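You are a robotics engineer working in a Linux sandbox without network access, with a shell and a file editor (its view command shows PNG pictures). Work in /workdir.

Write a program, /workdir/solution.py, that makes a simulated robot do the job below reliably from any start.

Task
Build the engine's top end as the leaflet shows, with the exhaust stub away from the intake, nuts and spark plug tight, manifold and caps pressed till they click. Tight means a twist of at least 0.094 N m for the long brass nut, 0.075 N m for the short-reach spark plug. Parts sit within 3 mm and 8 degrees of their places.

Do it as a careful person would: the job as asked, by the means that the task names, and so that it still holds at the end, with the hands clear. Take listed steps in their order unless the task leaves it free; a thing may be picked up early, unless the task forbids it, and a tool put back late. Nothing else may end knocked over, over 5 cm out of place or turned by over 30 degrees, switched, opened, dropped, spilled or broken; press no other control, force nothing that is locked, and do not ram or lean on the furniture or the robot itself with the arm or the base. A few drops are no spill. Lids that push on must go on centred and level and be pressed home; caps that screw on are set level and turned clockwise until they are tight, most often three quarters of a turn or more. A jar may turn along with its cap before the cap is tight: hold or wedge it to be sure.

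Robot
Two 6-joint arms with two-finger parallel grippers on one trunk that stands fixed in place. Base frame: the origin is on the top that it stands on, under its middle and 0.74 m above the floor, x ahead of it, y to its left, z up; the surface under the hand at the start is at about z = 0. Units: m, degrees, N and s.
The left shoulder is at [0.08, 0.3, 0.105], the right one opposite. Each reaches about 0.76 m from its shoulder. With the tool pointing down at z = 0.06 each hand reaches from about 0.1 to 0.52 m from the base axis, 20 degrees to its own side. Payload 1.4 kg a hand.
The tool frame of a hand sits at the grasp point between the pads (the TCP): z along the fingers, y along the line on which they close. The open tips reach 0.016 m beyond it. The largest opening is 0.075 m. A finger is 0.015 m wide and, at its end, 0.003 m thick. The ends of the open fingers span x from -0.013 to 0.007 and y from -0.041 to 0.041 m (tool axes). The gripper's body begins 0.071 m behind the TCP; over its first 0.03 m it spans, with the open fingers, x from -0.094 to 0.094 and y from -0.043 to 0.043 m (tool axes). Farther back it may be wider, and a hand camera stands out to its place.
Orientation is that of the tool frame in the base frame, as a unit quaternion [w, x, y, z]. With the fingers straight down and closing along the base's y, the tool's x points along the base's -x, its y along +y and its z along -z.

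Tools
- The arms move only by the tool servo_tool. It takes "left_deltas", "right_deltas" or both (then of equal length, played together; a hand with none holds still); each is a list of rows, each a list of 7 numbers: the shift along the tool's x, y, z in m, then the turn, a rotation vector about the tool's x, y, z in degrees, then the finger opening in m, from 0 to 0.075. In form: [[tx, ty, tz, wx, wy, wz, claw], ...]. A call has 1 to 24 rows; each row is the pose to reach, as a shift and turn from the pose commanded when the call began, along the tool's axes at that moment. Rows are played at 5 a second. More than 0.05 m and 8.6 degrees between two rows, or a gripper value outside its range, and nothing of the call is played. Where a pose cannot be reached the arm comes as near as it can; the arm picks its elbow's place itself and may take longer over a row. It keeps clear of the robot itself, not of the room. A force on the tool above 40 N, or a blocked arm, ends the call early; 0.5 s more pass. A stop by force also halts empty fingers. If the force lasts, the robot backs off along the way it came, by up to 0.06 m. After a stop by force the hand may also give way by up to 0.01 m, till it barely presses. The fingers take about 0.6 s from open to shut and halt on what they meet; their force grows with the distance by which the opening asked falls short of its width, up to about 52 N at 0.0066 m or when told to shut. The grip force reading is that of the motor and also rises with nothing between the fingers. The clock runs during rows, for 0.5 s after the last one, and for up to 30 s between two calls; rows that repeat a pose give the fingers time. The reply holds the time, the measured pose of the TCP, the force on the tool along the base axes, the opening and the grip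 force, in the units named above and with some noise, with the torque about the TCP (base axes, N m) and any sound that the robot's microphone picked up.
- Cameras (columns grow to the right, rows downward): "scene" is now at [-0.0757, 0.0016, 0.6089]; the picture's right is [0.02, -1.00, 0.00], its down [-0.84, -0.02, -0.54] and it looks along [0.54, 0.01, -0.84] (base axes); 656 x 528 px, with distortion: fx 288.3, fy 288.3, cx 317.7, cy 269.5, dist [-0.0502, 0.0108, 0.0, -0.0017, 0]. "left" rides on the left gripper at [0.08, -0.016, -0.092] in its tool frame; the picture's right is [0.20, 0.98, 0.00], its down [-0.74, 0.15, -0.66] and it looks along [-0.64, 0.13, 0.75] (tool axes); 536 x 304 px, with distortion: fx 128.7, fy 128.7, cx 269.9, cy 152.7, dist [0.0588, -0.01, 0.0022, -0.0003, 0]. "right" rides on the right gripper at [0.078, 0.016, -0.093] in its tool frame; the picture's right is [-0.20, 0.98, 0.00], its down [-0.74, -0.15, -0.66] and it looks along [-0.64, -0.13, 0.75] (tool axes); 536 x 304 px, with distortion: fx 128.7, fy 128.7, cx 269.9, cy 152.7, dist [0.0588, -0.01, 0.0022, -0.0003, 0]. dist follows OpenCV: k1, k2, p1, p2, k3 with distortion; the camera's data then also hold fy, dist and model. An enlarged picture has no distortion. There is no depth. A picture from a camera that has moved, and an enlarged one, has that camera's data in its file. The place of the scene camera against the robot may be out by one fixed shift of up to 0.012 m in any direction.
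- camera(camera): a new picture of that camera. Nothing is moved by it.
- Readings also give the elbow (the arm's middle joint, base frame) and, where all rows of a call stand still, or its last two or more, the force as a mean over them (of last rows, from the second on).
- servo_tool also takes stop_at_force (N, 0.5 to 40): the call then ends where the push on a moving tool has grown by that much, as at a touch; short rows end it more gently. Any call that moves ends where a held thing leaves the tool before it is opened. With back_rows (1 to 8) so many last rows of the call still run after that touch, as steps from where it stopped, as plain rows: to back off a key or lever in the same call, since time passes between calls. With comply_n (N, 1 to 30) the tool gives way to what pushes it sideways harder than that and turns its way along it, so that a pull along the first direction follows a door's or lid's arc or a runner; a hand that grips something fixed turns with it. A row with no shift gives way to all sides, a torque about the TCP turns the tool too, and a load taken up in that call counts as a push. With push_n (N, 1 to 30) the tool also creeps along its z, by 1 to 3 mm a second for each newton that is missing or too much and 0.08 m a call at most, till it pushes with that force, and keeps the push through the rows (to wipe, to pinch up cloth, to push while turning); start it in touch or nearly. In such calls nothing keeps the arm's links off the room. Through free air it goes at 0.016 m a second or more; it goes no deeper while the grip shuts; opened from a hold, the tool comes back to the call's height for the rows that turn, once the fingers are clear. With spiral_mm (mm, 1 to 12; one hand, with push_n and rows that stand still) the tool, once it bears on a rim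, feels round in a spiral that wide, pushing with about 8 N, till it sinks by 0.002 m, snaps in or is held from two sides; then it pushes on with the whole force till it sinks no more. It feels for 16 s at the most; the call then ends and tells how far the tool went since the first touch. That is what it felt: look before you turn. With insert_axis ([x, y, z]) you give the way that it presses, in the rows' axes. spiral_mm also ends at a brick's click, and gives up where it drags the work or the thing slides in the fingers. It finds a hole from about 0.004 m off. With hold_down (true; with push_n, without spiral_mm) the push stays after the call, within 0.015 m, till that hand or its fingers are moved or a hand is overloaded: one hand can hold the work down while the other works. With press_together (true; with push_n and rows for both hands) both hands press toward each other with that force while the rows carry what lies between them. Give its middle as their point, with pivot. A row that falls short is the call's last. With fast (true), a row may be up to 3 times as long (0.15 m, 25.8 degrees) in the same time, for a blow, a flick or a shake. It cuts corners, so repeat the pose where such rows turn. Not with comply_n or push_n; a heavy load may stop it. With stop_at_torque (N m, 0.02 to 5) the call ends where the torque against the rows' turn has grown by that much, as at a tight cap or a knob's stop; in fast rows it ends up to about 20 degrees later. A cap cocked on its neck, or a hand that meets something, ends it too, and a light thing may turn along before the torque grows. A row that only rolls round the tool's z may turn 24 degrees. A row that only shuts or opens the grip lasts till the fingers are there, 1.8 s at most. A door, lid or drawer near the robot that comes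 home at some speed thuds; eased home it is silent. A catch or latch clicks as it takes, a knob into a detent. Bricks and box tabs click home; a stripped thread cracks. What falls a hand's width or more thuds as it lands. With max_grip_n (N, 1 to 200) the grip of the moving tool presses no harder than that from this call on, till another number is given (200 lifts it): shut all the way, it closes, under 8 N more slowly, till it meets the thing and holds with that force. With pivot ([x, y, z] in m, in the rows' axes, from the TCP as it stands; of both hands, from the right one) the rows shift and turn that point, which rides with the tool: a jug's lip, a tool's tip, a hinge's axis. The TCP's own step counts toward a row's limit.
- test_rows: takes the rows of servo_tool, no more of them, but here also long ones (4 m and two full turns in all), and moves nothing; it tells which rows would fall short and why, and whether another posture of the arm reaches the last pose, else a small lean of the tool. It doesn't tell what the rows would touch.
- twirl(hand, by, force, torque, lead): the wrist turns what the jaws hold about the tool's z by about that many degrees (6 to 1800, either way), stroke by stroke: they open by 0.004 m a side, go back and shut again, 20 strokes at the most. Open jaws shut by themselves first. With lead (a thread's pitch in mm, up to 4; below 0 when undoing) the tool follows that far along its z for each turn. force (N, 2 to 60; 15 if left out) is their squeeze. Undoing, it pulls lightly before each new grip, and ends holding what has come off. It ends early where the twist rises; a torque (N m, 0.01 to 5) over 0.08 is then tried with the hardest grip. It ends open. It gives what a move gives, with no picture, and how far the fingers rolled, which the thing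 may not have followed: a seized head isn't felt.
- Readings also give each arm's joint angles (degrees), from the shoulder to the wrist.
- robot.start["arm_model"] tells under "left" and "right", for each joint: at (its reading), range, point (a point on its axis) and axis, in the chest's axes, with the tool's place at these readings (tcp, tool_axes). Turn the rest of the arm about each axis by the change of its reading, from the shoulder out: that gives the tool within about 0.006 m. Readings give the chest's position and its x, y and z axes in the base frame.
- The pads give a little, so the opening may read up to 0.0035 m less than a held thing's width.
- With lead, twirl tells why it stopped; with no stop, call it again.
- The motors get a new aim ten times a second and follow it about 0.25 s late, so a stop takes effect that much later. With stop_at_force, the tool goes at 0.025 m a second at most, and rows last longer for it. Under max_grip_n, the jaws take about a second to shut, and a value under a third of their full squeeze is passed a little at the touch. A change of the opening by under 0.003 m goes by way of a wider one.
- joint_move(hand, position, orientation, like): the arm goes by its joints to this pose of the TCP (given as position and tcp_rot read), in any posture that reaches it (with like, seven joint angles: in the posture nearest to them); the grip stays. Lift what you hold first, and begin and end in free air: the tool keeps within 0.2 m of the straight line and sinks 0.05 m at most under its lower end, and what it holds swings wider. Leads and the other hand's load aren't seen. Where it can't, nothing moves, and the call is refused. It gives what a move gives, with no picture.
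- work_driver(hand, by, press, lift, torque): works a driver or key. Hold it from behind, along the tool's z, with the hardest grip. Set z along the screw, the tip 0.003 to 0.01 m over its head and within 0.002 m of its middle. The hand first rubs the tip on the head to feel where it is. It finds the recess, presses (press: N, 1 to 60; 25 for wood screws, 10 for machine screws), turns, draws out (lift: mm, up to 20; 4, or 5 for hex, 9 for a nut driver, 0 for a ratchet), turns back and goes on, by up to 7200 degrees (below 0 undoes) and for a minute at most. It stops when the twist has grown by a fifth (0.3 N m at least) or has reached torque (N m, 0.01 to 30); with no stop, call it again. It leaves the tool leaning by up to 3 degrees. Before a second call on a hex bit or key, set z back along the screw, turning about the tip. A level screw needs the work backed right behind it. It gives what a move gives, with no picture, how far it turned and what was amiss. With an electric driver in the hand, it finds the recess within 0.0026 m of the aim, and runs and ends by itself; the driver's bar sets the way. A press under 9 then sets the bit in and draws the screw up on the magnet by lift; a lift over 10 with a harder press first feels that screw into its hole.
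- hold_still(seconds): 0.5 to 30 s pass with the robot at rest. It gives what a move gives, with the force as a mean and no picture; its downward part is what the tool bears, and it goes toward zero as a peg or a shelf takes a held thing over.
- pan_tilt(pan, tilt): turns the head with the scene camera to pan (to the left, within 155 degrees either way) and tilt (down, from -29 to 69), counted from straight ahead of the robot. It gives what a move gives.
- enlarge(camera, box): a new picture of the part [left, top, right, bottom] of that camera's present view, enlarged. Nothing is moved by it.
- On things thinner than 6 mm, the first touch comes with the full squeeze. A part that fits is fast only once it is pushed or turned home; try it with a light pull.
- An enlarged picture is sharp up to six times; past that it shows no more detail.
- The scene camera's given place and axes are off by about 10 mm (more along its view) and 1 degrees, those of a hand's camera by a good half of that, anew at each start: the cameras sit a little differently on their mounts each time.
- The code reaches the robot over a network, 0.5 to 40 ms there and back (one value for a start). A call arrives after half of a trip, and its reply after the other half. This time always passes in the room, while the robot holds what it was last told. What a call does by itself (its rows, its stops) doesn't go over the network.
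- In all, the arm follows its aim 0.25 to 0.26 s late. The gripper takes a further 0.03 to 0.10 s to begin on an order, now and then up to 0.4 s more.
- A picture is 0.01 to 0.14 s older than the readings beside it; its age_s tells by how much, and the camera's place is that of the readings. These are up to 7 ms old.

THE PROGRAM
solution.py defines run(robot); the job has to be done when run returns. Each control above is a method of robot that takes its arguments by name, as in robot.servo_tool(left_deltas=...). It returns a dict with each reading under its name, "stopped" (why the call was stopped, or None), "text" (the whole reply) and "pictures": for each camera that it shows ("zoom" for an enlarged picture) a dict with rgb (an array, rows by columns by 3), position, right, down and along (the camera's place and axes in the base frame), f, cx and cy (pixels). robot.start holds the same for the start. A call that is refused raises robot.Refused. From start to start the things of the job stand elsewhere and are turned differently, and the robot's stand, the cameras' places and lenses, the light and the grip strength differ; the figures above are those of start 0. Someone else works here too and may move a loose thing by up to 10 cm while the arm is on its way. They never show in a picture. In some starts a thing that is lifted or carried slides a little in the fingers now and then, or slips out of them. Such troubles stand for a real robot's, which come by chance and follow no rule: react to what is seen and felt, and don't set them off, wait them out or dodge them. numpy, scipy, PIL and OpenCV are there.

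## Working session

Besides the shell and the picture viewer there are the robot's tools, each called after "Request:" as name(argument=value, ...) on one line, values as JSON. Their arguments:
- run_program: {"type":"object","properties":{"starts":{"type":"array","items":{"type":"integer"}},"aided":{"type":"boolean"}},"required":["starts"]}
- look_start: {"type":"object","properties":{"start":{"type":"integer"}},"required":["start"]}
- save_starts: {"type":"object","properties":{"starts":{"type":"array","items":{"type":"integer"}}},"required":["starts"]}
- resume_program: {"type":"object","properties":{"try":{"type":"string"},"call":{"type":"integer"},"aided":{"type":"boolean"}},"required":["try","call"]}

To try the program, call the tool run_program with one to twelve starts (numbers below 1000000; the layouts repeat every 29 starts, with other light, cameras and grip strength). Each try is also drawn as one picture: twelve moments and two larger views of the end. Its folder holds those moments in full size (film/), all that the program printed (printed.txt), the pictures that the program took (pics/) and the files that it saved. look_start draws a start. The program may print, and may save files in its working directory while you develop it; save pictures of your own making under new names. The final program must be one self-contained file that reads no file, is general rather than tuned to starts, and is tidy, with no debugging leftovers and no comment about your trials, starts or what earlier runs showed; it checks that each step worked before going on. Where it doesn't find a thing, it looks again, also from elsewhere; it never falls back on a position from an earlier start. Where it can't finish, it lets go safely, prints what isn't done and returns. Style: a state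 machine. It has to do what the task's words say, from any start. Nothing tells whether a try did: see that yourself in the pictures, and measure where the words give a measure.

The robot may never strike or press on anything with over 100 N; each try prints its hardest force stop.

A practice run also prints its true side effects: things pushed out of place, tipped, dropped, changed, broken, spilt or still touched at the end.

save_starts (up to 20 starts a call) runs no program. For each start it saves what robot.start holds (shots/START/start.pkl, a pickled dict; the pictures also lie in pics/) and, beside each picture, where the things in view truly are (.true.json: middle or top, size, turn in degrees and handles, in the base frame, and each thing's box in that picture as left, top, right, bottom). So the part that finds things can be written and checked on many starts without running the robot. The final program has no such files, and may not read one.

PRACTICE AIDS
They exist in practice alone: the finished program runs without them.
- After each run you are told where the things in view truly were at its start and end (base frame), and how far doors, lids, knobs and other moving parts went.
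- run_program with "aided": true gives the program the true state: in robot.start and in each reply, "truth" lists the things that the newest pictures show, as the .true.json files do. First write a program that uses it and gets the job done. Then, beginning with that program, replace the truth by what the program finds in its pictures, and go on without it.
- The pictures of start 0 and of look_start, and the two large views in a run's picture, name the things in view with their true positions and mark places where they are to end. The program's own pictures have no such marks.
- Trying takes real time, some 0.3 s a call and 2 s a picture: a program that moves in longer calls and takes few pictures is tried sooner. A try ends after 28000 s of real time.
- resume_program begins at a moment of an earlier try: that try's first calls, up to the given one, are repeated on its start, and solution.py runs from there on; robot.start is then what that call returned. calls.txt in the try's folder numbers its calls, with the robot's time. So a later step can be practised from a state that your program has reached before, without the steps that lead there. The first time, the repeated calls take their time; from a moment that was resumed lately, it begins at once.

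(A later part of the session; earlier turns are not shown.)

```bash
cd /workdir && cat src/c_vision.py src/d_kinematics.py src/e_world.py
```

```text
# ---------------------------------------------------------------- pictures

EDGE = 0.035
FRAME = 100


class View:
    """A picture with the pose T of its camera (x to the right, y down) and the bodies near its lens."""

    def __init__(self, picture):
        self._take(picture["rgb"], float(picture["f"]), np.array([picture["cx"], picture["cy"]], float))
        self.dist = picture.get("dist")
        u, _, vt = np.linalg.svd(np.array([picture[k] for k in ("right", "down", "along")], float).T)
        self.read = pose(u @ vt, 1000 * np.asarray(picture["position"], float))
        self.T = self.read
        self.near = []

    def _take(self, rgb, f, centre):
        self.rgb, self.f, self.centre = np.ascontiguousarray(rgb, np.uint8), f, centre
        self.height, self.width = self.rgb.shape[:2]
        self._tones = self._fields = self._half = None

    @property
    def eye(self):
        return self.T[:3, 3]

    def pixels(self, local):
        """The pixels of points given in the camera's frame."""
        xy = local[..., :2] / np.maximum(local[..., 2:], 1e-3)
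        if self.dist is not None:
            k1, k2, p1, p2 = self.dist[:4]
            x, y = np.clip(xy[..., 0], -9, 9), np.clip(xy[..., 1], -9, 9)
            r2 = np.minimum(x * x + y * y, 5.0)
            grow = 1 + k1 * r2 + k2 * r2 * r2
            xy = np.stack([x * grow + 2 * p1 * x * y + p2 * (r2 + 2 * x * x),
                           y * grow + 2 * p2 * x * y + p1 * (r2 + 2 * y * y)], -1)
        return xy * self.f + self.centre

    def project(self, points):
        return self.pixels(apply(inv(self.T), points))

    def shows(self, uv, border=3):
        return ((uv >= border) & (uv <= (self.width - 1 - border, self.height - 1 - border))).all(-1)

    def rays(self, uv):
        xy = (np.asarray(uv, float) - self.centre) / self.f
        return np.concatenate([xy, np.ones_like(xy[..., :1])], -1) @ self.T[:3, :3].T

    def on_level(self, uv, z):
        """Where the rays of an enlarged picture meet the level z."""
        ray = self.rays(uv)
        return self.eye + ray * (z - self.eye[2]) / ray[..., 2:]

    @property
    def tones(self):
        if self._tones is None:
            self._tones = cv2.GaussianBlur(np.log(self.rgb.astype(np.float32) + 25), (0, 0), 0.8)
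        return self._tones

    @property
    def fields(self):
        """For eight directions, how clearly an edge with that normal passes each pixel."""
        if self._fields is None:
            gx, gy = (cv2.Sobel(self.tones, cv2.CV_32F, k, 1 - k, scale=1 / 8) for k in (1, 0))
            total = np.ones((1, 3), np.float32)
            xx, yy, xy = (cv2.transform(each, total) for each in (gx * gx, gy * gy, gx * gy))
            power = xx + yy + 1e-9
            strength = power / (power + EDGE ** 2)
            c, s = (xx - yy) / power, 2 * xy / power
            self._fields = np.zeros((8, self.height + 2 * FRAME, self.width + 2 * FRAME), np.int8)
            for k in range(8):
                match = np.maximum(c * math.cos(k * math.pi / 4) + s * math.sin(k * math.pi / 4), 0)
                field = cv2.GaussianBlur(strength * match * match, (0, 0), 1.0)
                self._fields[k, FRAME:-FRAME, FRAME:-FRAME] = 100 * (field - 0.6 * cv2.blur(field, (13, 13)))
        return self._fields

    def halved(self, times=1):
        if times <= 0:
            return self
        if self._half is None:
            self._half = copy.copy(self)
            self._half._take(cv2.pyrDown(self.rgb), self.f / 2, self.centre / 2)
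        self._half.T = self.T
        return self._half.halved(times - 1)

    def trace(self, T, points, along):
        """The pixels and picture normals of edge points whose frame has the pose T in the camera's."""
        uv = self.pixels(apply(T, points))
        direction = unit(self.pixels(apply(T, points + 0.2 * along)) - uv)
        return uv, direction[:, ::-1] * (1, -1)

    def slide(self, uv, normal, reach):
        """How well the edge points match the picture for each shift of up to reach pixels."""
        seen = self.shows(uv, reach - FRAME + 1)
        bins = np.round(np.arctan2(normal[seen, 1], normal[seen, 0]) * 8 / np.pi).astype(int) % 8
        u, v = (np.round(uv[seen]).astype(int) + FRAME - reach).T
        windows = np.lib.stride_tricks.sliding_window_view(self.fields, (2 * reach + 1,) * 2, (1, 2))
        return windows[bins, v, u].sum(0, np.int16 if len(u) < 320 else np.int32) / np.float32(100 * max(len(uv), 1))

    def crossings(self, uv, normal, reach):
        """The places and strengths of the edges that cross each normal."""
        steps = np.arange(-reach - 2, reach + 3, dtype=np.float32)
        line = uv[:, None] + steps[None, :, None] * normal[:, None]
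        side = normal[:, None, ::-1] * (1, -1)
        left, right = (cv2.remap(self.tones, (line + k * side).astype(np.float32), None, cv2.INTER_LINEAR,
                                 borderMode=cv2.BORDER_REPLICATE) for k in (-1, 1))
        both = left + right
        across = (((both[:, 2:] - both[:, :-2]) / 4) ** 2).sum(2)
        lengthwise = (((left - right)[:, 2:-2] / 2) ** 2).sum(2)
        slope = np.sqrt(across)
        before, here, beyond = slope[:, :-2], slope[:, 1:-1], slope[:, 2:]
        peak = (here >= before) & (here > beyond)
        place = steps[2:-2] + peak * (beyond - before) / (2 * np.abs(2 * here - before - beyond) + 1e-9)
        return place, peak * here ** 2 / (here ** 2 + 5 * lengthwise + EDGE ** 2)


def peak(scores):
    """The best of the scores that View.slide gives, and its shift."""
    v, u = np.unravel_index(scores.argmax(), scores.shape)
    return float(scores[v, u]), np.array([u, v]) - len(scores) // 2


class Fit:
    """Draws modelled edges onto those of pictures.

    Each sighting is (view, points, directions, place); place(x) gives the points' frame in the camera's
    for the unknowns x, which start at zero with the given spread."""

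    def __init__(self, sightings, spread, reach=6, start=None):
        spread = np.asarray(spread, float)
        self.prior = np.linalg.inv(spread) if spread.ndim == 2 else np.diag(1 / spread ** 2)
        self.x = np.zeros(len(spread)) if start is None else np.array(start, float)
        self.sightings = sightings
        self.score, self.count, self.information = 0.0, 0, 0 * self.prior
        for width in (reach, max(3, reach // 2), 3):
            self._refine(width)

    def _refine(self, reach):
        slopes, places, strengths = [], [], []
        for view, points, along, place in self.sightings:
            uv, normal = view.trace(place(self.x), points, along)
            seen = view.shows(uv)
            if seen.any():
                uv, normal, points = uv[seen], normal[seen], points[seen]
                moves = [view.pixels(apply(place(self.x + 0.02 * e), points)) - uv for e in np.eye(len(self.x))]
                slopes.append((np.array(moves) * normal).sum(2).T / 0.02)
                found = view.crossings(uv, normal, reach)
                places.append(found[0])
                strengths.append(found[1])
        if not slopes:
            return
        J, place, strength = (np.concatenate(each) for each in (slopes, places, strengths))
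        step = np.zeros(len(self.x))
        for sigma in np.geomspace(reach / 2, max(0.7, reach / 6), 6):
            share = strength * np.exp(-0.5 * ((place - (J @ step)[:, None]) / sigma) ** 2)
            total = share.sum(1) + 1e-9
            weight = total / (total + 0.3) / (1 + sigma ** 2)
            self.information = J.T @ (J * weight[:, None])
            pull = J.T @ (weight * (share * place).sum(1) / total)
            step = np.linalg.solve(self.information + self.prior, pull - self.prior @ self.x)
        self.x = self.x + step
        self.support = (strength * np.exp(-0.5 * ((place - (J @ step)[:, None]) / 1.2) ** 2)).max(1)
        self.score, self.count = float(self.support.mean()), len(J)


# ---------------------------------------------------------------- kinematics

SIDE = {"left": 1, "right": -1}
DOWN = pose(np.diag([-1.0, 1.0, -1.0]))
FLANGE = pose(np.array([[0, 0, 1.0], [0, 1, 0], [-1, 0, 0]]), (166.3, 0, -44))
AXES = (2, 1, 1, 1, 2, 0)
LINKS = ((0, 0, 0), (20, 0, 0), (0, 0, 264), (245, 0, 60), (74, 0, 0), (0, 0, 0))
LIMITS = ((-148, -88, -72, -88, -88, -118), (148, 118, 85, 88, 88, 118))
STIFFNESS = (80, 80, 80, 10, 10, 10)
MASSES = ((1, 1.3, (0, 0, 132)), (2, 0.9, (122, 0, 54)), (3, 0.47, (60, 0, 50)), (4, 0.4, (10, 0, 0)),
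          (5, 0.6, (65, 0, -3)))


def foot(hand):
    return np.array([60.0, 300.0 * SIDE[hand], 105.0])


def chain(hand, q):
    """The frames of the six links and of the tool."""
    frames, T = [], shift(*foot(hand))
    for axis, link, angle in zip(AXES, LINKS, q):
        joint = turn(axis, angle)
        joint[:3, 3] = link
        T = T @ joint
        frames.append(T)
    return frames + [T @ FLANGE]


def joints(hand, T):
    """The joint angles for a tool pose, or None beyond the arm's length."""
    wrist = T @ inv(FLANGE)
    x, y, z = wrist[:3, 3] - foot(hand)
    swing = math.degrees(math.atan2(y, x))
    M = turn(2, -swing) @ wrist
    sway, pitch = math.asin(max(-1, min(1, M[1, 0]))), math.atan2(-M[2, 0], M[0, 0])
    roll = math.atan2(-M[1, 2], M[1, 1])
    out, up = math.hypot(x, y) - 20 - 74 * math.cos(pitch), z + 74 * math.sin(pitch)
    upper, fore = 264, math.hypot(245, 60)
    cosine = (out * out + up * up - upper * upper - fore * fore) / (2 * upper * fore)
    if abs(cosine) > 1:
        return None
    bend = math.acos(cosine)
    shoulder = math.atan2(out, up) - math.atan2(fore * math.sin(bend), upper + fore * cosine)
    elbow = bend - math.atan2(245, 60)
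    return np.r_[swing, np.degrees([shoulder, elbow, pitch - shoulder - elbow, sway, roll])]


def leeway(q):
    """How far the joints are from their nearest end."""
    if q is None:
        return -99.0
    return float(min((q - LIMITS[0]).min(), (LIMITS[1] - q).min()))


def burden(frames, load):
    """The torques (N m) that gravity puts on the joints with a load (kg) in the hand."""
    torque = np.zeros(6)
    for link, mass, centre in (*MASSES, (6, load, (0, 0, 15))):
        x, y, _ = apply(frames[link], centre)
        for j in range(1, min(link, 5) + 1):
            axis, origin = frames[j][:3, AXES[j]], frames[j][:3, 3]
            torque[j] += 0.00981 * mass * (axis[1] * (x - origin[0]) - axis[0] * (y - origin[1]))
    return torque


class Calibration:
    """A Kalman filter for where the bench stands and for how cameras and joints differ from their readings.

    It holds the bench's shift and turn, the scene camera's error and, for each arm, the joints' offsets, their
    sag under load, their play and the errors of the tool's frame and of the arm's stand."""

    FIRST = {"left": 10, "right": 40}
    PLAY = np.array([0.06, 0.06, 0.08, 0.08, 0.08, 0.1])
    BACKLASH = np.array([0.135, 0.05, 0, 0.02, 0.06, 0.04])
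    TRUEST = np.array([0.0, 26, -15, 80, 0, 0])

    def __init__(self, x=0.0, y=0.0):
        mean = np.r_[np.zeros(7), 0.07, 0.08, 0.28, 0.8, 0.3, np.zeros(6), 0.8, 0, -2.1, 0, 0, 0, 3.3, 0, -2.7, 0, -0.96, 0]
        arm = np.diag(np.r_[0.45, 0.25, 0.3, 2.6, 1.8, 2.2, 0.01, 0.02, 0.04, 0.15, 0.3, 0.3, self.PLAY,
                            [0.8] * 3, [0.2] * 3, [1.0] * 3, [0.2] * 3])
        for j in range(6):
            bent = self.TRUEST + arm[:6, j]
            arm[24:27, j] = (chain("left", self.TRUEST)[-1] - chain("left", bent)[-1])[:3, 3]
        self.x = np.r_[x, y, np.zeros(8), mean, mean]
        self.P = np.diag(np.r_[30, 30, 0.3, 3, 10, 10, 15, 1.2, 1.2, 1.2, np.zeros(60)] ** 2)
        self.P[10:40, 10:40] = self.P[40:, 40:] = arm @ arm.T
        self._ends = None, {}
        self._lag = {hand: np.zeros(6) for hand in SIDE}

    def bench(self):
        """The bench's pose in the robot's base frame."""
        return shift(*self.x[:3]) @ turn(2, self.x[3])

    def head(self, read):
        """The scene camera's pose in the base frame."""
        return read @ nudged(np.eye(4), self.x[4:10])

    def _arm(self, hand):
        if self._ends[0] is not self.x:
            self._ends = self.x, {}
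        if hand not in self._ends[1]:
            offset, sag, play, tool, stand = self.x[self.FIRST[hand]:][:30].reshape(5, 6)
            stand = inv(self.bench()) @ about(np.eye(4), foot(hand) * (0, 1, 0))(stand)
            self._ends[1][hand] = stand, offset + play + self._lag[hand], sag, nudged(np.eye(4), tool)
        return self._ends[1][hand]

    def frames(self, hand, q, load=0.0):
        """The links and the tool in the bench's frame at these readings."""
        stand, offset, sag, tool = self._arm(hand)
        frames = stand @ chain(hand, q + offset + sag * burden(chain(hand, q), load))
        frames[-1] = frames[-1] @ tool
        return frames

    def reading(self, hand, T, load=0.0):
        """The joint readings at which the tool has a pose on the bench, or None out of reach."""
        stand, offset, sag, tool = self._arm(hand)
        q = joints(hand, inv(stand) @ T @ inv(tool))
        if leeway(q) < -3:
            return None
        return q - offset - sag * burden(chain(hand, q - offset), load)

    def moved(self, hand, path):
        """Follows the backlash along a path of readings, and forgets the play of joints that have moved."""
        steps = np.diff(path, axis=0)
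        for step in steps:
            self._lag[hand] = np.clip(self._lag[hand] - step, -self.BACKLASH, self.BACKLASH)
        at = self.FIRST[hand] + 12 + np.arange(6)
        kept = np.ones(len(self.x))
        kept[at] = np.exp(-np.abs(steps).sum(0) / 8)
        self.x, self.P = self.x * kept, self.P * np.outer(kept, kept)
        self.P[at, at] += (1 - kept[at] ** 2) * self.PLAY ** 2

    def slopes(self, camera):
        """How the pose that camera() gives changes with the filter's state."""
        now, x, columns = camera(), self.x, []
        for step in 0.01 * np.eye(len(x)):
            self.x = x + step
            columns.append(gap(now, camera()) / 0.01)
        self.x = x
        return np.array(columns).T

    def spread(self, J):
        return J @ self.P @ J.T + np.diag(np.tile([0.02] * 3 + [0.002] * 3, len(J) // 6) ** 2)

    def assume(self, camera, T):
        """Takes the likeliest state in which the camera has that pose, without becoming any surer."""
        for _ in range(2):
            J = self.slopes(camera)
            self.x = self.x + self.P @ J.T @ np.linalg.solve(self.spread(J), gap(camera(), T))

    def learn(self, J, fit):
        spread, information = self.spread(J), fit.information / 4
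        self.x = self.x + self.P @ J.T @ np.linalg.solve(spread, fit.x)
        gain = self.P @ J.T @ np.linalg.solve(np.eye(len(J)) + information @ spread, information)
        self.P = self.P - gain @ J @ self.P
        self.P = (self.P + self.P.T) / 2


# ---------------------------------------------------------------- what stands where

def solid(points, top=None):
    """An upright box or cylinder round the points: middle, direction, half sides, rounding and top."""
    flat = np.ascontiguousarray(points[:, :2], np.float32)
    top = points[:, 2].max() if top is None else top
    (x, y), (length, width), angle = cv2.minAreaRect(flat)
    centre, radius = cv2.minEnclosingCircle(flat)
    if math.pi * radius ** 2 < length * width:
        return [*centre, 1, 0, 0, 0, radius, top]
    return [x, y, math.cos(math.radians(angle)), math.sin(math.radians(angle)), length / 2, width / 2, 0, top]


def stepped(points, shares=(0, 0.3, 0.5, 0.7)):
    """Solids that follow a body where it narrows toward its top."""
    low, high = points[:, 2].min(), points[:, 2].max()
    solids = []
    for lower, upper in zip(shares, (*shares[1:], 1)):
        step = solid(points[points[:, 2] >= low + lower * (high - low)], low + upper * (high - low))
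        if solids and sum(step[4:7]) > sum(solids[-1][4:7]) - 1.5:
            solids[-1][7] = step[7]
        else:
            solids.append(step)
    return solids


def beside(solids, points):
    """How far each point is from each solid, seen from above."""
    x, y, c, s, a, b, rounding, _ = solids.T[:, :, None]
    dx, dy = points[:, 0] - x, points[:, 1] - y
    u, v = np.abs(c * dx + s * dy) - a, np.abs(c * dy - s * dx) - b
    return np.sqrt(np.maximum(u, 0) ** 2 + np.maximum(v, 0) ** 2) + np.minimum(np.maximum(u, v), 0) - rounding


def distances(solids, points, far=40.0):
    """How far each point is from the nearest solid."""
    low, high = points.min(0), points.max(0)
    close = beside(solids, (low + high)[None] / 2)[:, 0] < far + norm((high - low)[:2]) / 2
    solids = solids[close & (solids[:, 7] > low[2] - far)].astype(np.float32)
    points = points.astype(np.float32)
    side, over = beside(solids, points), points[:, 2] - solids[:, 7:]
    apart = np.where((side > 0) & (over > 0), np.sqrt(side * side + over * over), np.maximum(side, over))
    return apart.min(0, initial=far)


FIXED = np.array([solid(piece.faces.reshape(-1, 3)) for piece in FIXTURES + NEIGHBOURS + [TABLE]]
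                 + [[x + dx, y + dy, 1, 0, 0, 0, (outer - inner) / 2, top] for x, y, outer, inner, top in HOLDERS
                    for dx, dy, _ in circle((outer + inner) / 2, 0, int(outer))])
FLOORS = FIXED[(FIXED[:, 7] < 18) & (FIXED[:, 4:6].max(1) > 30)]


class Part:
    def __init__(self, kind, T, score):
        self.kind, self.T, self.score = kind, T, score
        self.seat = None
        self.setbacks = 0

    @property
    def middle(self):
        return apply(self.T, self.kind.middle)

    @property
    def skin(self):
        return apply(self.T, self.kind.skin)

    def overlaps(self, other):
        return any(beside(np.array([solid(a.skin)]), b.middle[None])[0, 0] < 0
                   and b.skin[:, 2].min() < a.skin[:, 2].max() - 0.6 and a.skin[:, 2].min() < b.skin[:, 2].max() + 1
                   for a, b in ((self, other), (other, self))) or norm(self.middle - other.middle) < 8


class World:
    """The bench with the parts that are known to lie on it or to sit on the engine."""

    def __init__(self):
        self.calibration = Calibration()
        self.leaflet = None
        self.parts = []

    @property
    def base(self):
        return inv(self.calibration.bench())

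    def loose(self, kind):
        return [part for part in self.parts if part.kind is kind and part.seat is None]

    def bodies(self, but=None):
        return [(BENCH, np.eye(4))] + [(part.kind.shape, part.T) for part in self.parts if part is not but]

    def furniture(self):
        """The solids of everything but the parts."""
        robot = [circle(52, 60), circle(42, 130), circle(24, 330) - (8, 0, 0), circle(40, 700) - (50, 0, 0)]
        robot += [ring + (60, y, 0) for y in (-300, 300) for ring in (circle(45, 140), oblong(68, 200, 2))]
        board = [oblong(200 - x, 435, 1.74 * (x + 10)) + (100 + x / 2 - 3, 0, 0) for x in range(0, 150, 10)]
        return np.r_[FIXED, [solid(apply(self.base, ring)) for ring in robot],
                     [solid(apply(self.leaflet, ring)) for ring in board]]

    def solids(self, but=None):
        parts = [step for part in self.parts if part is not but for step in stepped(part.skin)]
        return np.r_[self.furniture(), np.reshape(parts, (-1, 8))]

    def level(self, point, margin=0.0):
        """The height of the table, board or rail under a point."""
        return float(FLOORS[beside(FLOORS, point[None])[:, 0] < margin, 7].max(initial=0))
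```

```bash
cd /workdir && cat src/f_seeing.py src/g_robot.py
```

```text
# ---------------------------------------------------------------- finding things in pictures

FAINT, CLEAR = 0.38, 0.52


def match(views, kind, T, spread, others, reach=5):
    """Fits a part to pictures. Gives how well it shows there, and its pose."""
    place, start, score = about(T, kind.middle), None, 0.0
    for width in (reach, 3):
        edges, share = [], 0.0
        for view in views:
            points, along = outline(kind.shape, T, view.eye, most=260)
            spots, screens = apply(T, points), others + [body for body in view.near if body[0] is not kind.shape]
            seen = view.shows(view.project(spots)) & ~hidden(spots, view.eye, screens, 2.5)
            if seen.sum() >= max(12, 0.3 * len(seen)):
                edges.append((view, points[seen], along[seen], lambda x, back=inv(view.T): back @ place(x)))
                share = max(share, seen.mean())
        if not edges:
            return 0.0, T
        fit = Fit(edges, spread, width, start)
        T, start, score = place(fit.x), fit.x, fit.score * min(1.0, 0.55 + 0.6 * share)
        if score < 0.25:
            break
    return score, T


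def follow(view, kind, guesses, spread, others, stray, normal):
    """Finds a part that is near one of the guessed poses, up to stray away in the plane with that normal."""
    middle = apply(guesses[0], kind.middle)
    scale = view.f / apply(inv(view.T), middle)[2]
    small = view.halved(round(math.log2(kind.radius * scale / 32)))
    reach, found = min(int(stray * scale * small.f / view.f) + 2, 70), []
    for T in guesses:
        points, along = outline(kind.shape, T, view.eye, most=200)
        score, moved = peak(small.slide(*small.trace(inv(view.T) @ T, points, along), reach))
        middle = apply(T, kind.middle)
        ray = small.rays(small.project(middle) + moved)
        found.append((score, shift(*view.eye - middle + ray * ((middle - view.eye) @ normal) / (ray @ normal)) @ T))
    starts = guesses[:1] + [T for _, T in sorted(found, key=lambda each: -each[0])[:3]]
    return max((match([view], kind, T, spread, others, 7) for T in starts), key=lambda each: each[0])


def tint(view, kind, T, others):
    """The part's brightness, redness and yellowness against the wood round it, as logarithms."""
    points = apply(T, kind.middle + 0.85 * (kind.skin[::1 + len(kind.skin) // 150] - kind.middle))
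    uv = view.project(points[~hidden(points, view.eye, others)])
    u, v = uv[view.shows(uv)].round().astype(int).T
    if not len(u):
        return np.zeros(3)
    mix = np.array([[1 / 3, 1, 0], [1 / 3, -1, 1], [1 / 3, 0, -1]])
    all_over = np.log(view.rgb[::6, ::6].reshape(-1, 3) + 8.0) @ mix
    wood = all_over[all_over[:, 1:].sum(1) >= np.median(all_over[:, 1:].sum(1))]
    return np.median(np.log(view.rgb[v, u] + 8.0) @ mix, 0) - np.median(wood, 0)


def hunt(world, view, kind, tilts, allowed):
    """Poses at which the picture has edges like those of a part at rest, with rough scores."""
    cell, found = 0.12 * view.f, []
    spans = [(np.arange(n) + 0.5) * size / n for size in (view.width, view.height) for n in [math.ceil(size / cell)]]
    pixels = np.array(list(itertools.product(*spans)))
    spots = view.on_level(pixels[view.rays(pixels)[:, 2] < -0.25], 6 + kind.height / 3)
    for x, y, z in spots[allowed(spots, 0.1 * np.linalg.norm(spots - view.eye, axis=1))]:
        across = 2 * kind.radius * view.f / apply(inv(view.T), (x, y, z))[2]
        small = view.halved(round(math.log2(across / 42)))
        reach = min(int(0.06 * small.f) + 2, 70)
        for tilt in tilts:
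            period = kind.period if tilt % 180 == 0 else 180 if kind.reversible and tilt == 90 else 360
            for yaw in range(0, period or 1, 12 if kind.radius > 30 else 45 if kind is WASHER else 20):
                T = kind.resting(x, y, 6, yaw, tilt)
                edges = small.trace(inv(view.T) @ T, *kind.sketch(apply(inv(T), view.eye)))
                score, moved = peak(small.slide(*edges, reach))
                found.append((score, small, small.project(apply(T, kind.middle)) + moved, yaw, tilt))
    poses = []
    for score, small, uv, yaw, tilt in sorted(found, key=lambda each: -each[0])[:40]:
        lift = apply(kind.resting(0, 0, 0, yaw, tilt), kind.middle)[2]
        for level in (17, 9, 8, 0):
            spot = small.on_level(uv, level + lift)
            if world.level(spot, 0.5 * kind.radius if level == 17 and kind.height < 2 else 0) >= level:
                if allowed(spot[None], 0)[0]:
                    poses.append((score, view, kind.resting(*spot[:2], level, yaw, tilt)))
                break
    return poses


def likeness(view, kind, T, others):
    """1 where the picture has the part's colour, less the more it differs."""
    colour = tint(view, kind, T, others)
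    excess = np.maximum(np.maximum(kind.tints[0] - colour, colour - kind.tints[1]), 0)
    return max(0.4, 1 - float(excess @ (1, 2.5, 2.5)))


def sightings(world, views, kind, tilts, allowed, wanted):
    """Up to so many parts of a kind that the pictures show and the world doesn't hold yet."""
    rough = sorted((each for view in views for each in hunt(world, view, kind, tilts, allowed)), key=lambda e: -e[0])
    tried, parts, kept = [], [], []
    for _, view, T in rough:
        spot = apply(T, kind.middle)
        if len(tried) < 10 + 5 * wanted and sum(norm(spot - other) < kind.radius for other in tried) < 4:
            tried.append(spot)
            rocking = 5 if kind.height < 2 else 0.3 if abs(T[2, 2]) > 0.99 else 3
            spread = (4, 4, 0.5 * rocking, rocking, rocking, 12)
            score, T = match([view], kind, T, spread, world.bodies(), 8 if kind.radius > 20 else 4)
            parts.append(Part(kind, T, score * likeness(view, kind, T, world.bodies() + view.near)))
    for part in sorted(parts, key=lambda each: -each.score):
        if part.score > FAINT and len(kept) < wanted and not any(part.overlaps(other) for other in kept + world.parts):
            kept.append(part)
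    return kept


def anchor(world, view, camera, shape=BENCH, reach=8):
    """Teaches the calibration what the fixed edges in a picture say about the pose that camera() gives."""
    T = view.T = camera()
    others = view.near + world.bodies()[1:]
    inside = view.shows(view.project(shape.edges[:, 0]), -10)
    points, along = outline(Shape(shape.faces, shape.edges[inside]), np.eye(4), view.eye, others, 1000)
    if len(points) < 70:
        return 0.0
    J = world.calibration.slopes(camera)
    spread = world.calibration.spread(J)
    fit = Fit([(view, points, along, lambda x: inv(nudged(T, x)))], spread, reach)
    surprise = math.sqrt(fit.x @ np.linalg.solve(spread, fit.x))
    note("anchor", fit.score, fit.count, fit.x, "surprise", surprise)  #D
    if fit.score < FAINT or surprise > 8:
        return 0.0
    world.calibration.learn(J, fit)
    view.T = camera()
    mark(view, points)  #D
    return fit.score


def locate(world, view, camera, shape=BENCH):
    """As anchor, for a picture in which the shape may be far from where it is expected."""
    T = view.T = camera()
    points, along = outline(shape, np.eye(4), view.eye, view.near, 1200)
    inside = view.shows(view.project(points))
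    if inside.sum() < 70:
        return 0.0
    points, along, small, guesses = points[inside], along[inside], view.halved(), []
    ahead = unit(points.mean(0) - view.eye)
    for roll, depth in itertools.product((-6, -3, 0, 3, 6), (-20, 0, 20)):
        guess = nudged(T, np.r_[ahead * depth, ahead * roll])
        score, moved = peak(small.slide(*small.trace(inv(guess), points, along), 40))
        guesses.append((score, guess @ shift(*(-moved * apply(inv(guess), points.mean(0))[2] / small.f))))
    spread = world.calibration.spread(world.calibration.slopes(camera))
    fits = [Fit([(view, points, along, lambda x: inv(nudged(T, x)))], spread, 12, gap(T, guess))
            for _, guess in sorted(guesses, key=lambda each: -each[0])[:5]]
    best = max(fits, key=lambda fit: fit.score)
    note("locate", [fit.score for fit in fits], best.x)  #D
    if best.score < FAINT:
        return 0.0
    world.calibration.assume(camera, nudged(T, best.x))
    return anchor(world, view, camera, shape)


# ---------------------------------------------------------------- the robot

PARKED = np.array([0.0, -45, 25, 35, 0, 0])
READY = np.array([0.0, -5, 0, 70, 0, 0])


class Setback(Exception):
    """A move or a check didn't come out as meant."""


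class Rig:
    """The robot with its latest readings, its two arms and its scene camera."""

    def __init__(self, robot, world):
        self.robot, self.world, self.readings = robot, world, robot.start
        self.lenses = {name: View(picture) for name, picture in robot.start["pictures"].items()}
        self.arms = [Arm(self, hand) for hand in SIDE]

    def call(self, name, **arguments):
        reply = getattr(self.robot, name)(**arguments)
        called(name, arguments, reply)  #D
        if "time" in reply:
            self.readings = reply
        return reply

    def enlarge(self, camera, pixel, f):
        """A picture with about that focal length round a pixel of the camera's whole view."""
        lens = self.lenses[camera]
        size = np.array([lens.width, lens.height], float)
        half = size / 2 / min(max(f / lens.f, 1.0), 6.0)
        middle = np.clip(pixel, half, size - half)
        box = np.r_[middle - half, middle + half].tolist()
        view = View(self.call("enlarge", camera=camera, box=box)["pictures"]["zoom"])
        view.number = DEV.n  #D
        return view

    def head_pose(self):
        return self.world.base @ self.world.calibration.head(self.lenses["scene"].read)

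    def scene(self, pixel, f):
        view = self.enlarge("scene", pixel, f)
        view.T = self.head_pose()
        view.near = [(POLE, self.world.base)] + [body for arm in self.arms for body in arm.bodies()]
        return view

    def scene_pixel(self, point):
        return self.lenses["scene"].pixels(apply(inv(self.head_pose()), point))


class Arm:
    """One arm: its readings, the pose that it was last told, its camera and the part in its fingers."""

    def __init__(self, rig, hand):
        self.rig, self.hand, self.world = rig, hand, rig.world
        self.q = self.aim = joints(hand, self._read())
        self.claw, self.trim = self.opening, np.zeros(3)
        self.given_mount = self.mount = inv(self._read()) @ rig.lenses[hand].read
        self.held = self.grip = None

    def _read(self):
        w, *v = self.rig.readings[self.hand + "_tcp_rot"]
        R = rot(unit(np.array(v, float)) * 2 * math.degrees(math.atan2(norm(v), w)))
        return pose(R, 1000 * np.array(self.rig.readings[self.hand + "_position"]))

    def _arrive(self, T, aims):
        q = joints(self.hand, T)
        self.world.calibration.moved(self.hand, aims + np.linspace(self.q - aims[0], q - aims[-1], len(aims)))
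        self.q = q

    @property
    def opening(self):
        return 1000 * self.rig.readings[self.hand + "_grip_width"]

    @property
    def load(self):
        return self.held.kind.mass if self.held else 0.0

    def frames(self, q):
        return self.world.calibration.frames(self.hand, q, self.load)

    def reading(self, T):
        return self.world.calibration.reading(self.hand, T, self.load)

    @property
    def tool(self):
        return self.frames(self.q)[-1]

    def camera_pose(self):
        return self.tool @ self.mount

    def bodies(self):
        frames = self.frames(self.q)
        return [(PEDESTAL, shift(*frames[0, :2, 3])), (LIMB, frames[1]), (LIMB, frames[2] @ turn(1, 76)),
                (WRIST, frames[-1]), (LENS, frames[-1] @ self.mount), (fingers(self.opening), frames[-1]),
                *([(self.held.kind.shape, frames[-1] @ self.grip)] if self.held else [])]

    def look(self, point, f):
        pixel = self.rig.lenses[self.hand].pixels(apply(inv(self.camera_pose()), point))
        view = self.rig.enlarge(self.hand, pixel, f)
        self._arrive(view.read @ inv(self.given_mount), [self.aim] * 2)
        view.T = self.camera_pose()
        view.near = [body for body in self.bodies() if body[0] not in (WRIST, LENS)]
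        return view

    # -- moving

    def play(self, path, claws=None, **options):
        """Sends joint readings as rows, and raises a setback where the robot stops short."""
        claws = [self.claw] * len(path) if claws is None else claws
        sounds = ""
        for first in range(0, len(path), 24):
            start, aims, rows = inv(chain(self.hand, self.aim)[-1]), [self.aim, *path[first:first + 24]], []
            for self.aim, self.claw in zip(aims[1:], claws[first:]):
                D = start @ chain(self.hand, self.aim)[-1]
                rows.append(np.r_[D[:3, 3] / 1000, rotvec(D), min(max(self.claw / 1000, 0), 0.075)].tolist())
            reply = self.rig.call("servo_tool", **{self.hand + "_deltas": rows}, **options)
            self._arrive(self._read(), aims)
            sounds += str(reply.get("sound", ""))
            if reply["stopped"]:
                self.aim = self.q
                raise Setback(reply["stopped"])
        return sounds

    def rows(self, corners, step, swing=8.0):
        """Readings that lead from the present aim through the corners in steps that one row can take."""
        path = []
        for a, b in zip([self.aim, *corners], corners):
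            poses = [chain(self.hand, a + share * (b - a))[-1] for share in np.linspace(0, 1, 7)]
            moves = np.array([gap(A, B) for A, B in zip(poses, poses[1:])])
            size = max(np.linalg.norm(moves[:, :3], axis=1).max() / step, np.linalg.norm(moves[:, 3:], axis=1).max() / swing)
            count = int(6 * size) + 1
            path += [a + (b - a) * (k + 1) / count for k in range(count)]
        return path

    def travel(self, goal, claw=None):
        """Goes to joint readings by a way that is clear of everything."""
        path = self.rows(route(self, goal), 45.0)
        last = path[-2] if len(path) > 1 else self.aim
        self.claw, self.trim = self.claw if claw is None else claw, np.zeros(3)
        self.play(path[:-1] + [0.4 * last + 0.6 * goal, 0.1 * last + 0.9 * goal, goal])
        if norm(gap(self.tool, self.frames(goal)[-1])[:3]) > 15:
            self.aim = self.q
            raise Setback("the arm didn't get where it was sent")

    def told(self, T):
        """The readings to ask for so that the tool comes to a pose."""
        q = self.reading(shift(*self.trim) @ T)
        if leeway(q) < -1.5:
            raise Setback("a pose is out of reach")
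        return q

    def bearing(self, T, force):
        """The readings to ask for so that the tool, held up at a pose, presses down with that force (N)."""
        q = self.told(T)
        frames = chain(self.hand, q)
        return np.clip(q + np.degrees((burden(frames, force / 9.81) - burden(frames, 0)) / STIFFNESS), *LIMITS)

    def move(self, T, step=20.0, **options):
        """Goes straight to a pose, slowing toward the end. Gives what is left of the way."""
        start = shift(*-self.trim) @ self.frames(self.aim)[-1]
        way = gap(start, T)
        count = int(max(norm(way[:3]) / step, norm(way[3:]) / 5) + 1.4)
        shares = 1 - np.linspace(1, 0, count + 1)[1:] ** 1.5
        self.play([self.told(nudged(start, share * way)) for share in shares], **options)
        return gap(self.tool, T)[:3]

    def settle(self, T, sideways=0.6, upright=1.0, tries=5, step=20.0):
        """Goes to a pose in free air and makes up for the joints' friction."""
        for _ in range(tries):
            left = self.move(T, step)
            if norm(left[:2]) < sideways and abs(left[2]) < upright:
                break
            self.trim = np.clip(self.trim + 0.7 * left, -5, 5)
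        note("settled", _ + 1, left, "trim", self.trim)  #D
        return left

    def jaws(self, opening, **options):
        self.play([self.aim] * 2, [opening] * 2, **options)

    def park(self):
        if np.abs(self.aim - PARKED).max() > 3:
            self.travel(PARKED)
```

```bash
cd /workdir && cat src/h_planning.py src/i_surveying.py
```

```text
# ---------------------------------------------------------------- planning ways and grasps

HOVER = 16.0


def balls(arm, frames):
    """Middles and radii of balls that cover the camera, the wrist and the forearm."""
    lens = apply(arm.mount, (0, 0, -12))
    on_tool = [lens, 0.65 * lens + (0, 0, -42), 0.3 * lens + (0, 0, -84), (-44, 0, -115), (-44, 0, -166)]
    elbow, wrist = frames[2, :3, 3], frames[3, :3, 3]
    forearm = wrist + np.linspace(0, 1, 5)[:, None] * (elbow - wrist)
    return np.r_[apply(frames[-1], on_tool), forearm], np.array([18, 10, 10, 42, 42, 42, 40, 40, 40, 45])


def room(arm, q, solids, opening, carried=None):
    """How far the arm at these readings stays from the solids and from itself, less a margin that grows with
    the distance from the fingertips."""
    frames = arm.frames(q)
    skin = hand_skin(opening) if carried is None else np.r_[hand_skin(opening), carried]
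    middles, radii = balls(arm, frames)
    points = apply(frames[-1], skin)
    apart = np.r_[distances(solids, points, 25.0), distances(solids, middles, 70.0)]
    x, y, z = apply(inv(frames[1]), np.r_[points, middles[:4]]).T
    apart[:len(x)] = np.minimum(apart[:len(x)], np.sqrt(x * x + y * y + (z - np.clip(z, 0, 264)) ** 2) - 42)
    return float((apart - np.r_[0.04 * np.maximum(TIP - skin[:, 2], 0), radii + 4]).min())


def raised(arm, q, height):
    """Readings with the tool that much higher, leaning outward no more than the wrist needs."""
    T = shift(z=height) @ chain(arm.hand, q)[-1]
    for lean in range(0, 80, 3):
        higher = joints(arm.hand, nudged(T, np.r_[0, 0, 0, -lean * turn(2, q[0])[:3, 1]]))
        if leeway(higher) >= min(leeway(q), 1.0) - 0.01:
            return higher
    return None


def route(arm, goal):
    """The corners of a way from the arm's aim to the goal: up, across and down."""
    solids, opening = arm.world.solids(), arm.opening
    carried = apply(arm.grip, arm.held.kind.skin) if arm.held else None
    ladders = []
    for q in (arm.aim, goal):
        rungs = [q] + [raised(arm, q, height) for height in (25, 55, 90, 130, 170, 210, 250)]
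        ladders.append([rung for rung in rungs if rung is not None])

    def clearance(a, b, enough):
        count = int(np.abs((b - a) * (8, 8, 6, 5, 3, 2.5)).sum() / 22) + 2
        least = enough
        for k in sorted(range(count), key=lambda k: k % 4):
            least = min(least, room(arm, a + (b - a) * k / (count - 1), solids, opening, carried))
            if least < enough:
                break
        return least

    pairs = sorted(itertools.product(*(range(len(ladder)) for ladder in ladders)), key=sum)
    for enough in (14.0, 5.0):
        for tucked in (False, True):
            for up, down in pairs:
                a, b = ladders[0][up], ladders[1][down]
                across = [a, np.r_[a[0], -15, 0, 60, 0, a[5]], np.r_[b[0], -15, 0, 60, 0, b[5]], b] if tucked else [a, b]
                if all(clearance(p, q, enough) >= enough for p, q in zip(across, across[1:])):
                    return ladders[0][1:up + 1] + across[1:-1] + ladders[1][down::-1]
    raise Setback("no clear way")


def strain(q):
    """The cost of a posture: infinite out of reach, high near the ends of the joints."""
    if leeway(q) < 1:
        return math.inf
    return (max(0.0, 6 - leeway(q)) / 4) ** 2 + (q[5] / 200) ** 2 + (q[4] / 100) ** 2 + (q[1] / 110) ** 2


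def crowding(clearance):
    return math.inf if clearance < 0 else (max(0.0, 6 - clearance) / 3.5) ** 3


def grasp_pose(hold, azimuth, lean):
    """The tool's pose in the part's frame. The camera's side of the hand rises with the lean."""
    _, bottom, top, depth = hold
    cosine, sine = math.cos(math.radians(lean)), math.sin(math.radians(lean))
    inward = depth - 5.5 * (abs(cosine) + abs(sine))
    height = top - inward if cosine > -0.01 else bottom + inward
    return shift(z=height) @ turn(2, azimuth) @ turn(1, lean) @ DOWN @ shift(z=5.5 - TIP)


def floor_lift(tool, width, opening):
    """How far the tool has to rise for the closing fingertips to pass over the table, boards and rails."""
    tips = FINGER_SKIN[FINGER_SKIN[:, 2] > 2]
    points = apply(tool, np.concatenate([(tips + (0, each / 2, 0)) * (1, side, 1)
                                         for each in (width, (width + opening) / 2, opening) for side in (1, -1)]))
    floor = ((beside(FLOORS, points) < 1.2) * FLOORS[:, 7:]).max(0)
    return max(0.0, float((floor + 0.3 - points[:, 2]).max()))


class Grasp:
    """One way to take a part that has the pose T."""

    def __init__(self, arm, kind, T, hold, azimuth, lean):
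        self.arm, self.kind, self.T, self.hold, self.azimuth, self.lean = arm, kind, T, hold, azimuth, lean
        self.tool = T @ grasp_pose(hold, azimuth, lean)
        self.opening, self.overlap = hold[0] + 14, 0.0
        slant = 180 - tilt_of(self.tool)
        self.cost = math.inf
        if slant < 62 and abs(self.tool[2, 1]) < 0.55:
            self.cost = (slant / 35) ** 2 + (4 * self.tool[2, 1]) ** 2 + kind.holds.index(hold)
            self.cost += strain(arm.reading(self.tool))
        if self.cost < math.inf and leeway(arm.reading(self.over(HOVER))) < 0.5:
            self.cost = math.inf

    def over(self, margin):
        """The tool's pose, raised till the fingertips are that far above the part."""
        top = apply(self.T, self.kind.corners)[:, 2].max()
        return shift(z=top + margin - apply(self.tool, FINGER_SKIN)[:, 2].min()) @ self.tool

    def fitted(self, solids):
        """Chooses the opening and the height that suit the surroundings, and gives the whole cost."""
        width, bottom, top, _ = self.hold
        highest = apply(self.T, [(0, 0, bottom), (0, 0, top)])[:, 2].max()
        plain, best = self.T @ grasp_pose(self.hold, self.azimuth, self.lean), math.inf
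        for spare, shallow, price in ((14, 0, 0.0), (9, 0, 0.6), (5.5, 0, 2.0), (7, 4, 2.5)):
            if self.cost + price >= best:
                break
            tool = shift(z=max(shallow, floor_lift(plain, width, width + spare))) @ plain
            tips = apply(tool, [[(x, y * width / 2, TIP) for x in (-5.5, 5.5)] for y in (-1, 1)])
            overlap, q = highest - tips[..., 2].min(1).max(), self.arm.reading(tool)
            if overlap < 2.2 or leeway(q) < 1:
                continue
            clearance = min(room(self.arm, q, solids, width + spare), apply(tool @ self.arm.mount, (0, 0, -12))[2] - 30)
            cost = self.cost + price + 0.4 * max(0.0, 5 - overlap) + crowding(clearance)
            if cost < best:
                best, self.tool, self.opening, self.overlap = cost, tool, width + spare, overlap
        return best


def grasps(arms, kind, T):
    """The reachable ways to take a part, not yet checked for room."""
    flipped = about(T, kind.middle)(np.r_[0, 0, 0, 180 * T[:3, 1]])
    poses = [each for each in (T, flipped) if each[2, 2] > -0.5] if kind.reversible else [T]
    found = []
    for P, hold, lean in itertools.product(poses, kind.holds, range(-180, 180, 5)):
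        if hold is kind.holds[-1] or abs(lean) <= 70:
            for azimuth in range(0, 360, kind.facets or 15):
                if (P @ turn(2, azimuth) @ turn(1, lean))[2, 2] > 0.45:
                    found += [Grasp(arm, kind, P, hold, azimuth, lean) for arm in arms]
    return [grasp for grasp in found if grasp.cost < math.inf]


class Placing:
    """The best way for an arm to bring a part, which has the pose grip in the tool's frame, to its seat."""

    ABOVE = 9.0

    def __init__(self, arm, step, grip, width, solids):
        self.cost, self.seat, self.release = math.inf, step.seat, 0.0
        options = []
        for yaw in range(0, 360, 15 if step.kind.period < 180 else step.kind.period):
            seat = step.seat @ turn(2, yaw)
            over = arm.reading(shift(z=step.entry + self.ABOVE) @ seat @ inv(grip))
            options.append((strain(over) + ((180 - tilt_of(grip)) / 35) ** 2, yaw, seat))
        for cost, _, seat in sorted(options, key=lambda each: each[:2]):
            for release in np.linspace(0, step.slide, 1 + math.ceil(step.slide / 4)):
                if cost + 0.06 * release >= self.cost:
                    break
                q = arm.reading(shift(z=release) @ seat @ inv(grip))
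                if leeway(q) >= 1:
                    total = cost + 0.06 * release + crowding(room(arm, q, solids, width + 7) + 1.5)
                    if total < self.cost:
                        self.cost, self.seat, self.release = total, seat, release


class Planner:
    """Finds how to get a part to its seat: at once, or by way of a place where it is set down differently."""

    def __init__(self, world, arms, step, part, shunned):
        self.world, self.arms, self.step, self.part, self.shunned = world, arms, step, part, shunned
        self.solids = world.solids(but=part)
        self.things = np.array([each for each in self.solids if not (each == FLOORS).all(1).any()])
        self._placings = {}

    def placing_cost(self, grasp):
        kind = grasp.kind
        key = grasp.arm.hand, grasp.hold, grasp.lean, grasp.azimuth % kind.period if kind.period >= 180 else 0
        if key not in self._placings:
            grip = inv(grasp_pose(grasp.hold, key[3], grasp.lean))
            self._placings[key] = Placing(grasp.arm, self.step, grip, grasp.hold[0], self.solids).cost
        return self._placings[key]

    def options(self, T):
        found = grasps(self.arms, self.part.kind, T)
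        for grasp in found:
            grasp.cost += sum(2.0 for arm, tool in self.shunned if arm is grasp.arm and norm(gap(tool, grasp.tool)) < 25)
        return found

    def direct(self, T):
        """The cheapest grasp of the part at T with which it can be fitted, and its cost."""
        best = math.inf, None
        bounded = [(grasp.cost + (grasp.lean / 35) ** 2, grasp) for grasp in self.options(T) if abs(grasp.lean) <= 70]
        for bound, grasp in sorted(bounded, key=lambda each: each[0]):
            if bound >= best[0]:
                break
            placing = self.placing_cost(grasp)
            if grasp.cost + placing < best[0]:
                best = min(best, (grasp.fitted(self.things) + placing, grasp), key=lambda each: each[0])
        return best


# ---------------------------------------------------------------- getting one's bearings

def find_mount(arm):
    """Finds where the hand's camera really sits from how it sees the fingers."""
    seen = []
    for opening in (70, 40, 10):
        arm.jaws(opening)
        view = arm.look(apply(arm.tool, (-5, 0, -25)), 300)
        seen.append((view, *outline(fingers(arm.opening), np.eye(4), arm.mount[:3, 3])))
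    guesses = []
    for depth in range(-20, 21, 4):
        T = arm.given_mount @ shift(z=depth)
        score, moved = peak(sum(view.slide(*view.trace(inv(T), *edges), 45) for view, *edges in seen))
        guesses.append((score, T @ shift(*(-moved * (108 - depth) / view.f))))
    guess = max(guesses, key=lambda each: each[0])[1]
    fit = Fit([(*each, lambda x: inv(nudged(guess, x))) for each in seen], [8] * 3 + [0.3] * 3, 10)
    note("mount", arm.hand, fit.score, gap(arm.given_mount, nudged(guess, fit.x)))  #D
    if fit.score < FAINT:
        raise Setback("the fingers don't show in the hand's camera")
    arm.mount = nudged(guess, fit.x)


def find_bench(rig):
    """Places the bench roughly by the engine's blue plate, then finely by its edges and the robot's own feet."""
    world, whole = rig.world, rig.lenses["scene"]
    spots = np.array([(x, y, 8.0) for x in range(100, 600, 4) for y in range(-350, 350, 4)])
    spots = spots[whole.shows(whole.project(spots))]
    u, v = whole.project(spots).round().astype(int).T
    blueness = whole.tones[v, u] @ (-1, 0, 1)
    blue = spots[blueness > 0.28 * np.median(blueness) + 0.72 * np.percentile(blueness, 99.5)]
    blue = blue[np.linalg.norm(blue - np.median(blue, 0), axis=1) < 150]
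    if len(blue) < 100:
        raise Setback("the engine's plate isn't in view")
    world.calibration = calibration = Calibration(np.percentile(blue[:, 0], 2) + 60, np.percentile(blue[:, 1], 98) - 68)
    view = rig.scene(rig.scene_pixel((-100, -30, 0)), 430)
    if not locate(world, view, rig.head_pose):
        raise Setback("the engine isn't in view")
    base = world.base
    view.near = []
    locate(world, view, lambda: base @ calibration.head(whole.read), sum(FOOTING).moved(base))


def find_leaflet(rig):
    view = rig.scene(rig.scene_pixel((260, 0, 100)), 600)
    found = []
    for y, yaw in itertools.product((-80, 0, 80), range(-12, 13, 3)):
        T = shift(215, y) @ turn(2, yaw)
        edges, small = outline(LEAFLET, T, view.eye), view.halved()
        moved = peak(small.slide(*small.trace(inv(view.T) @ T, *edges), 25))[1]
        middle = apply(T, edges[0]).mean(0)
        T = shift(*small.on_level(small.project(middle) + moved, middle[2]) - middle) @ T
        fit = Fit([(view, *edges, lambda x: inv(view.T) @ nudged(T, x))], (30, 30, 1, 0.1, 1, 5), 14)
        found.append((fit.score, nudged(T, fit.x)))
    score, T = max(found, key=lambda each: each[0])
    note("leaflet", score, gap(np.eye(4), T))  #D
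    mark(view, apply(T, edges[0]))  #D
    if score < FAINT:
        raise Setback("the leaflet isn't in view")
    rig.world.leaflet = shift(*T[:2, 3]) @ turn(2, yaw_of(T))


def scene_tiles(rig):
    """Overlapping enlargements of all of the table that the arms reach."""
    lens, f = rig.lenses["scene"], 1050
    size = np.array([lens.width, lens.height]) * lens.f / f
    tiles = []
    far, near = (rig.scene_pixel(apply(rig.world.base, (x, 0, 0)))[1] for x in (700, -70))
    for v in np.linspace(far + size[1] / 2, near - size[1] / 2, 3):
        for u in np.linspace(-1, 1, 4) * (min(0.95 * lens.f, lens.width / 2) - size[0] / 2) + lens.centre[0]:
            tiles.append(rig.scene((u, v), f))
    return tiles


def facing(arm, point, back, height, lean, roll=0.0):
    """The tool's pose on the arm's side of a point, leaning toward it."""
    x, y, _ = point - apply(arm.world.base, foot(arm.hand))
    return (shift(*point) @ turn(2, math.degrees(math.atan2(y, x))) @ shift(-back, 0, height)
            @ turn(1, -lean) @ turn(2, roll) @ DOWN)


def find_arm(arm):
    """Learns an arm's errors by looking at the engine from two sides."""
    for learn, posture in ((locate, (60, 245, 28, 0)), (anchor, (130, 165, 20, 50 * SIDE[arm.hand]))):
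        arm.travel(arm.told(facing(arm, np.zeros(3), *posture)), claw=60)
        if not learn(arm.world, arm.look((0, -15, 80), 250), arm.camera_pose):
            raise Setback("the hand's camera doesn't show the engine")
    arm.park()
```

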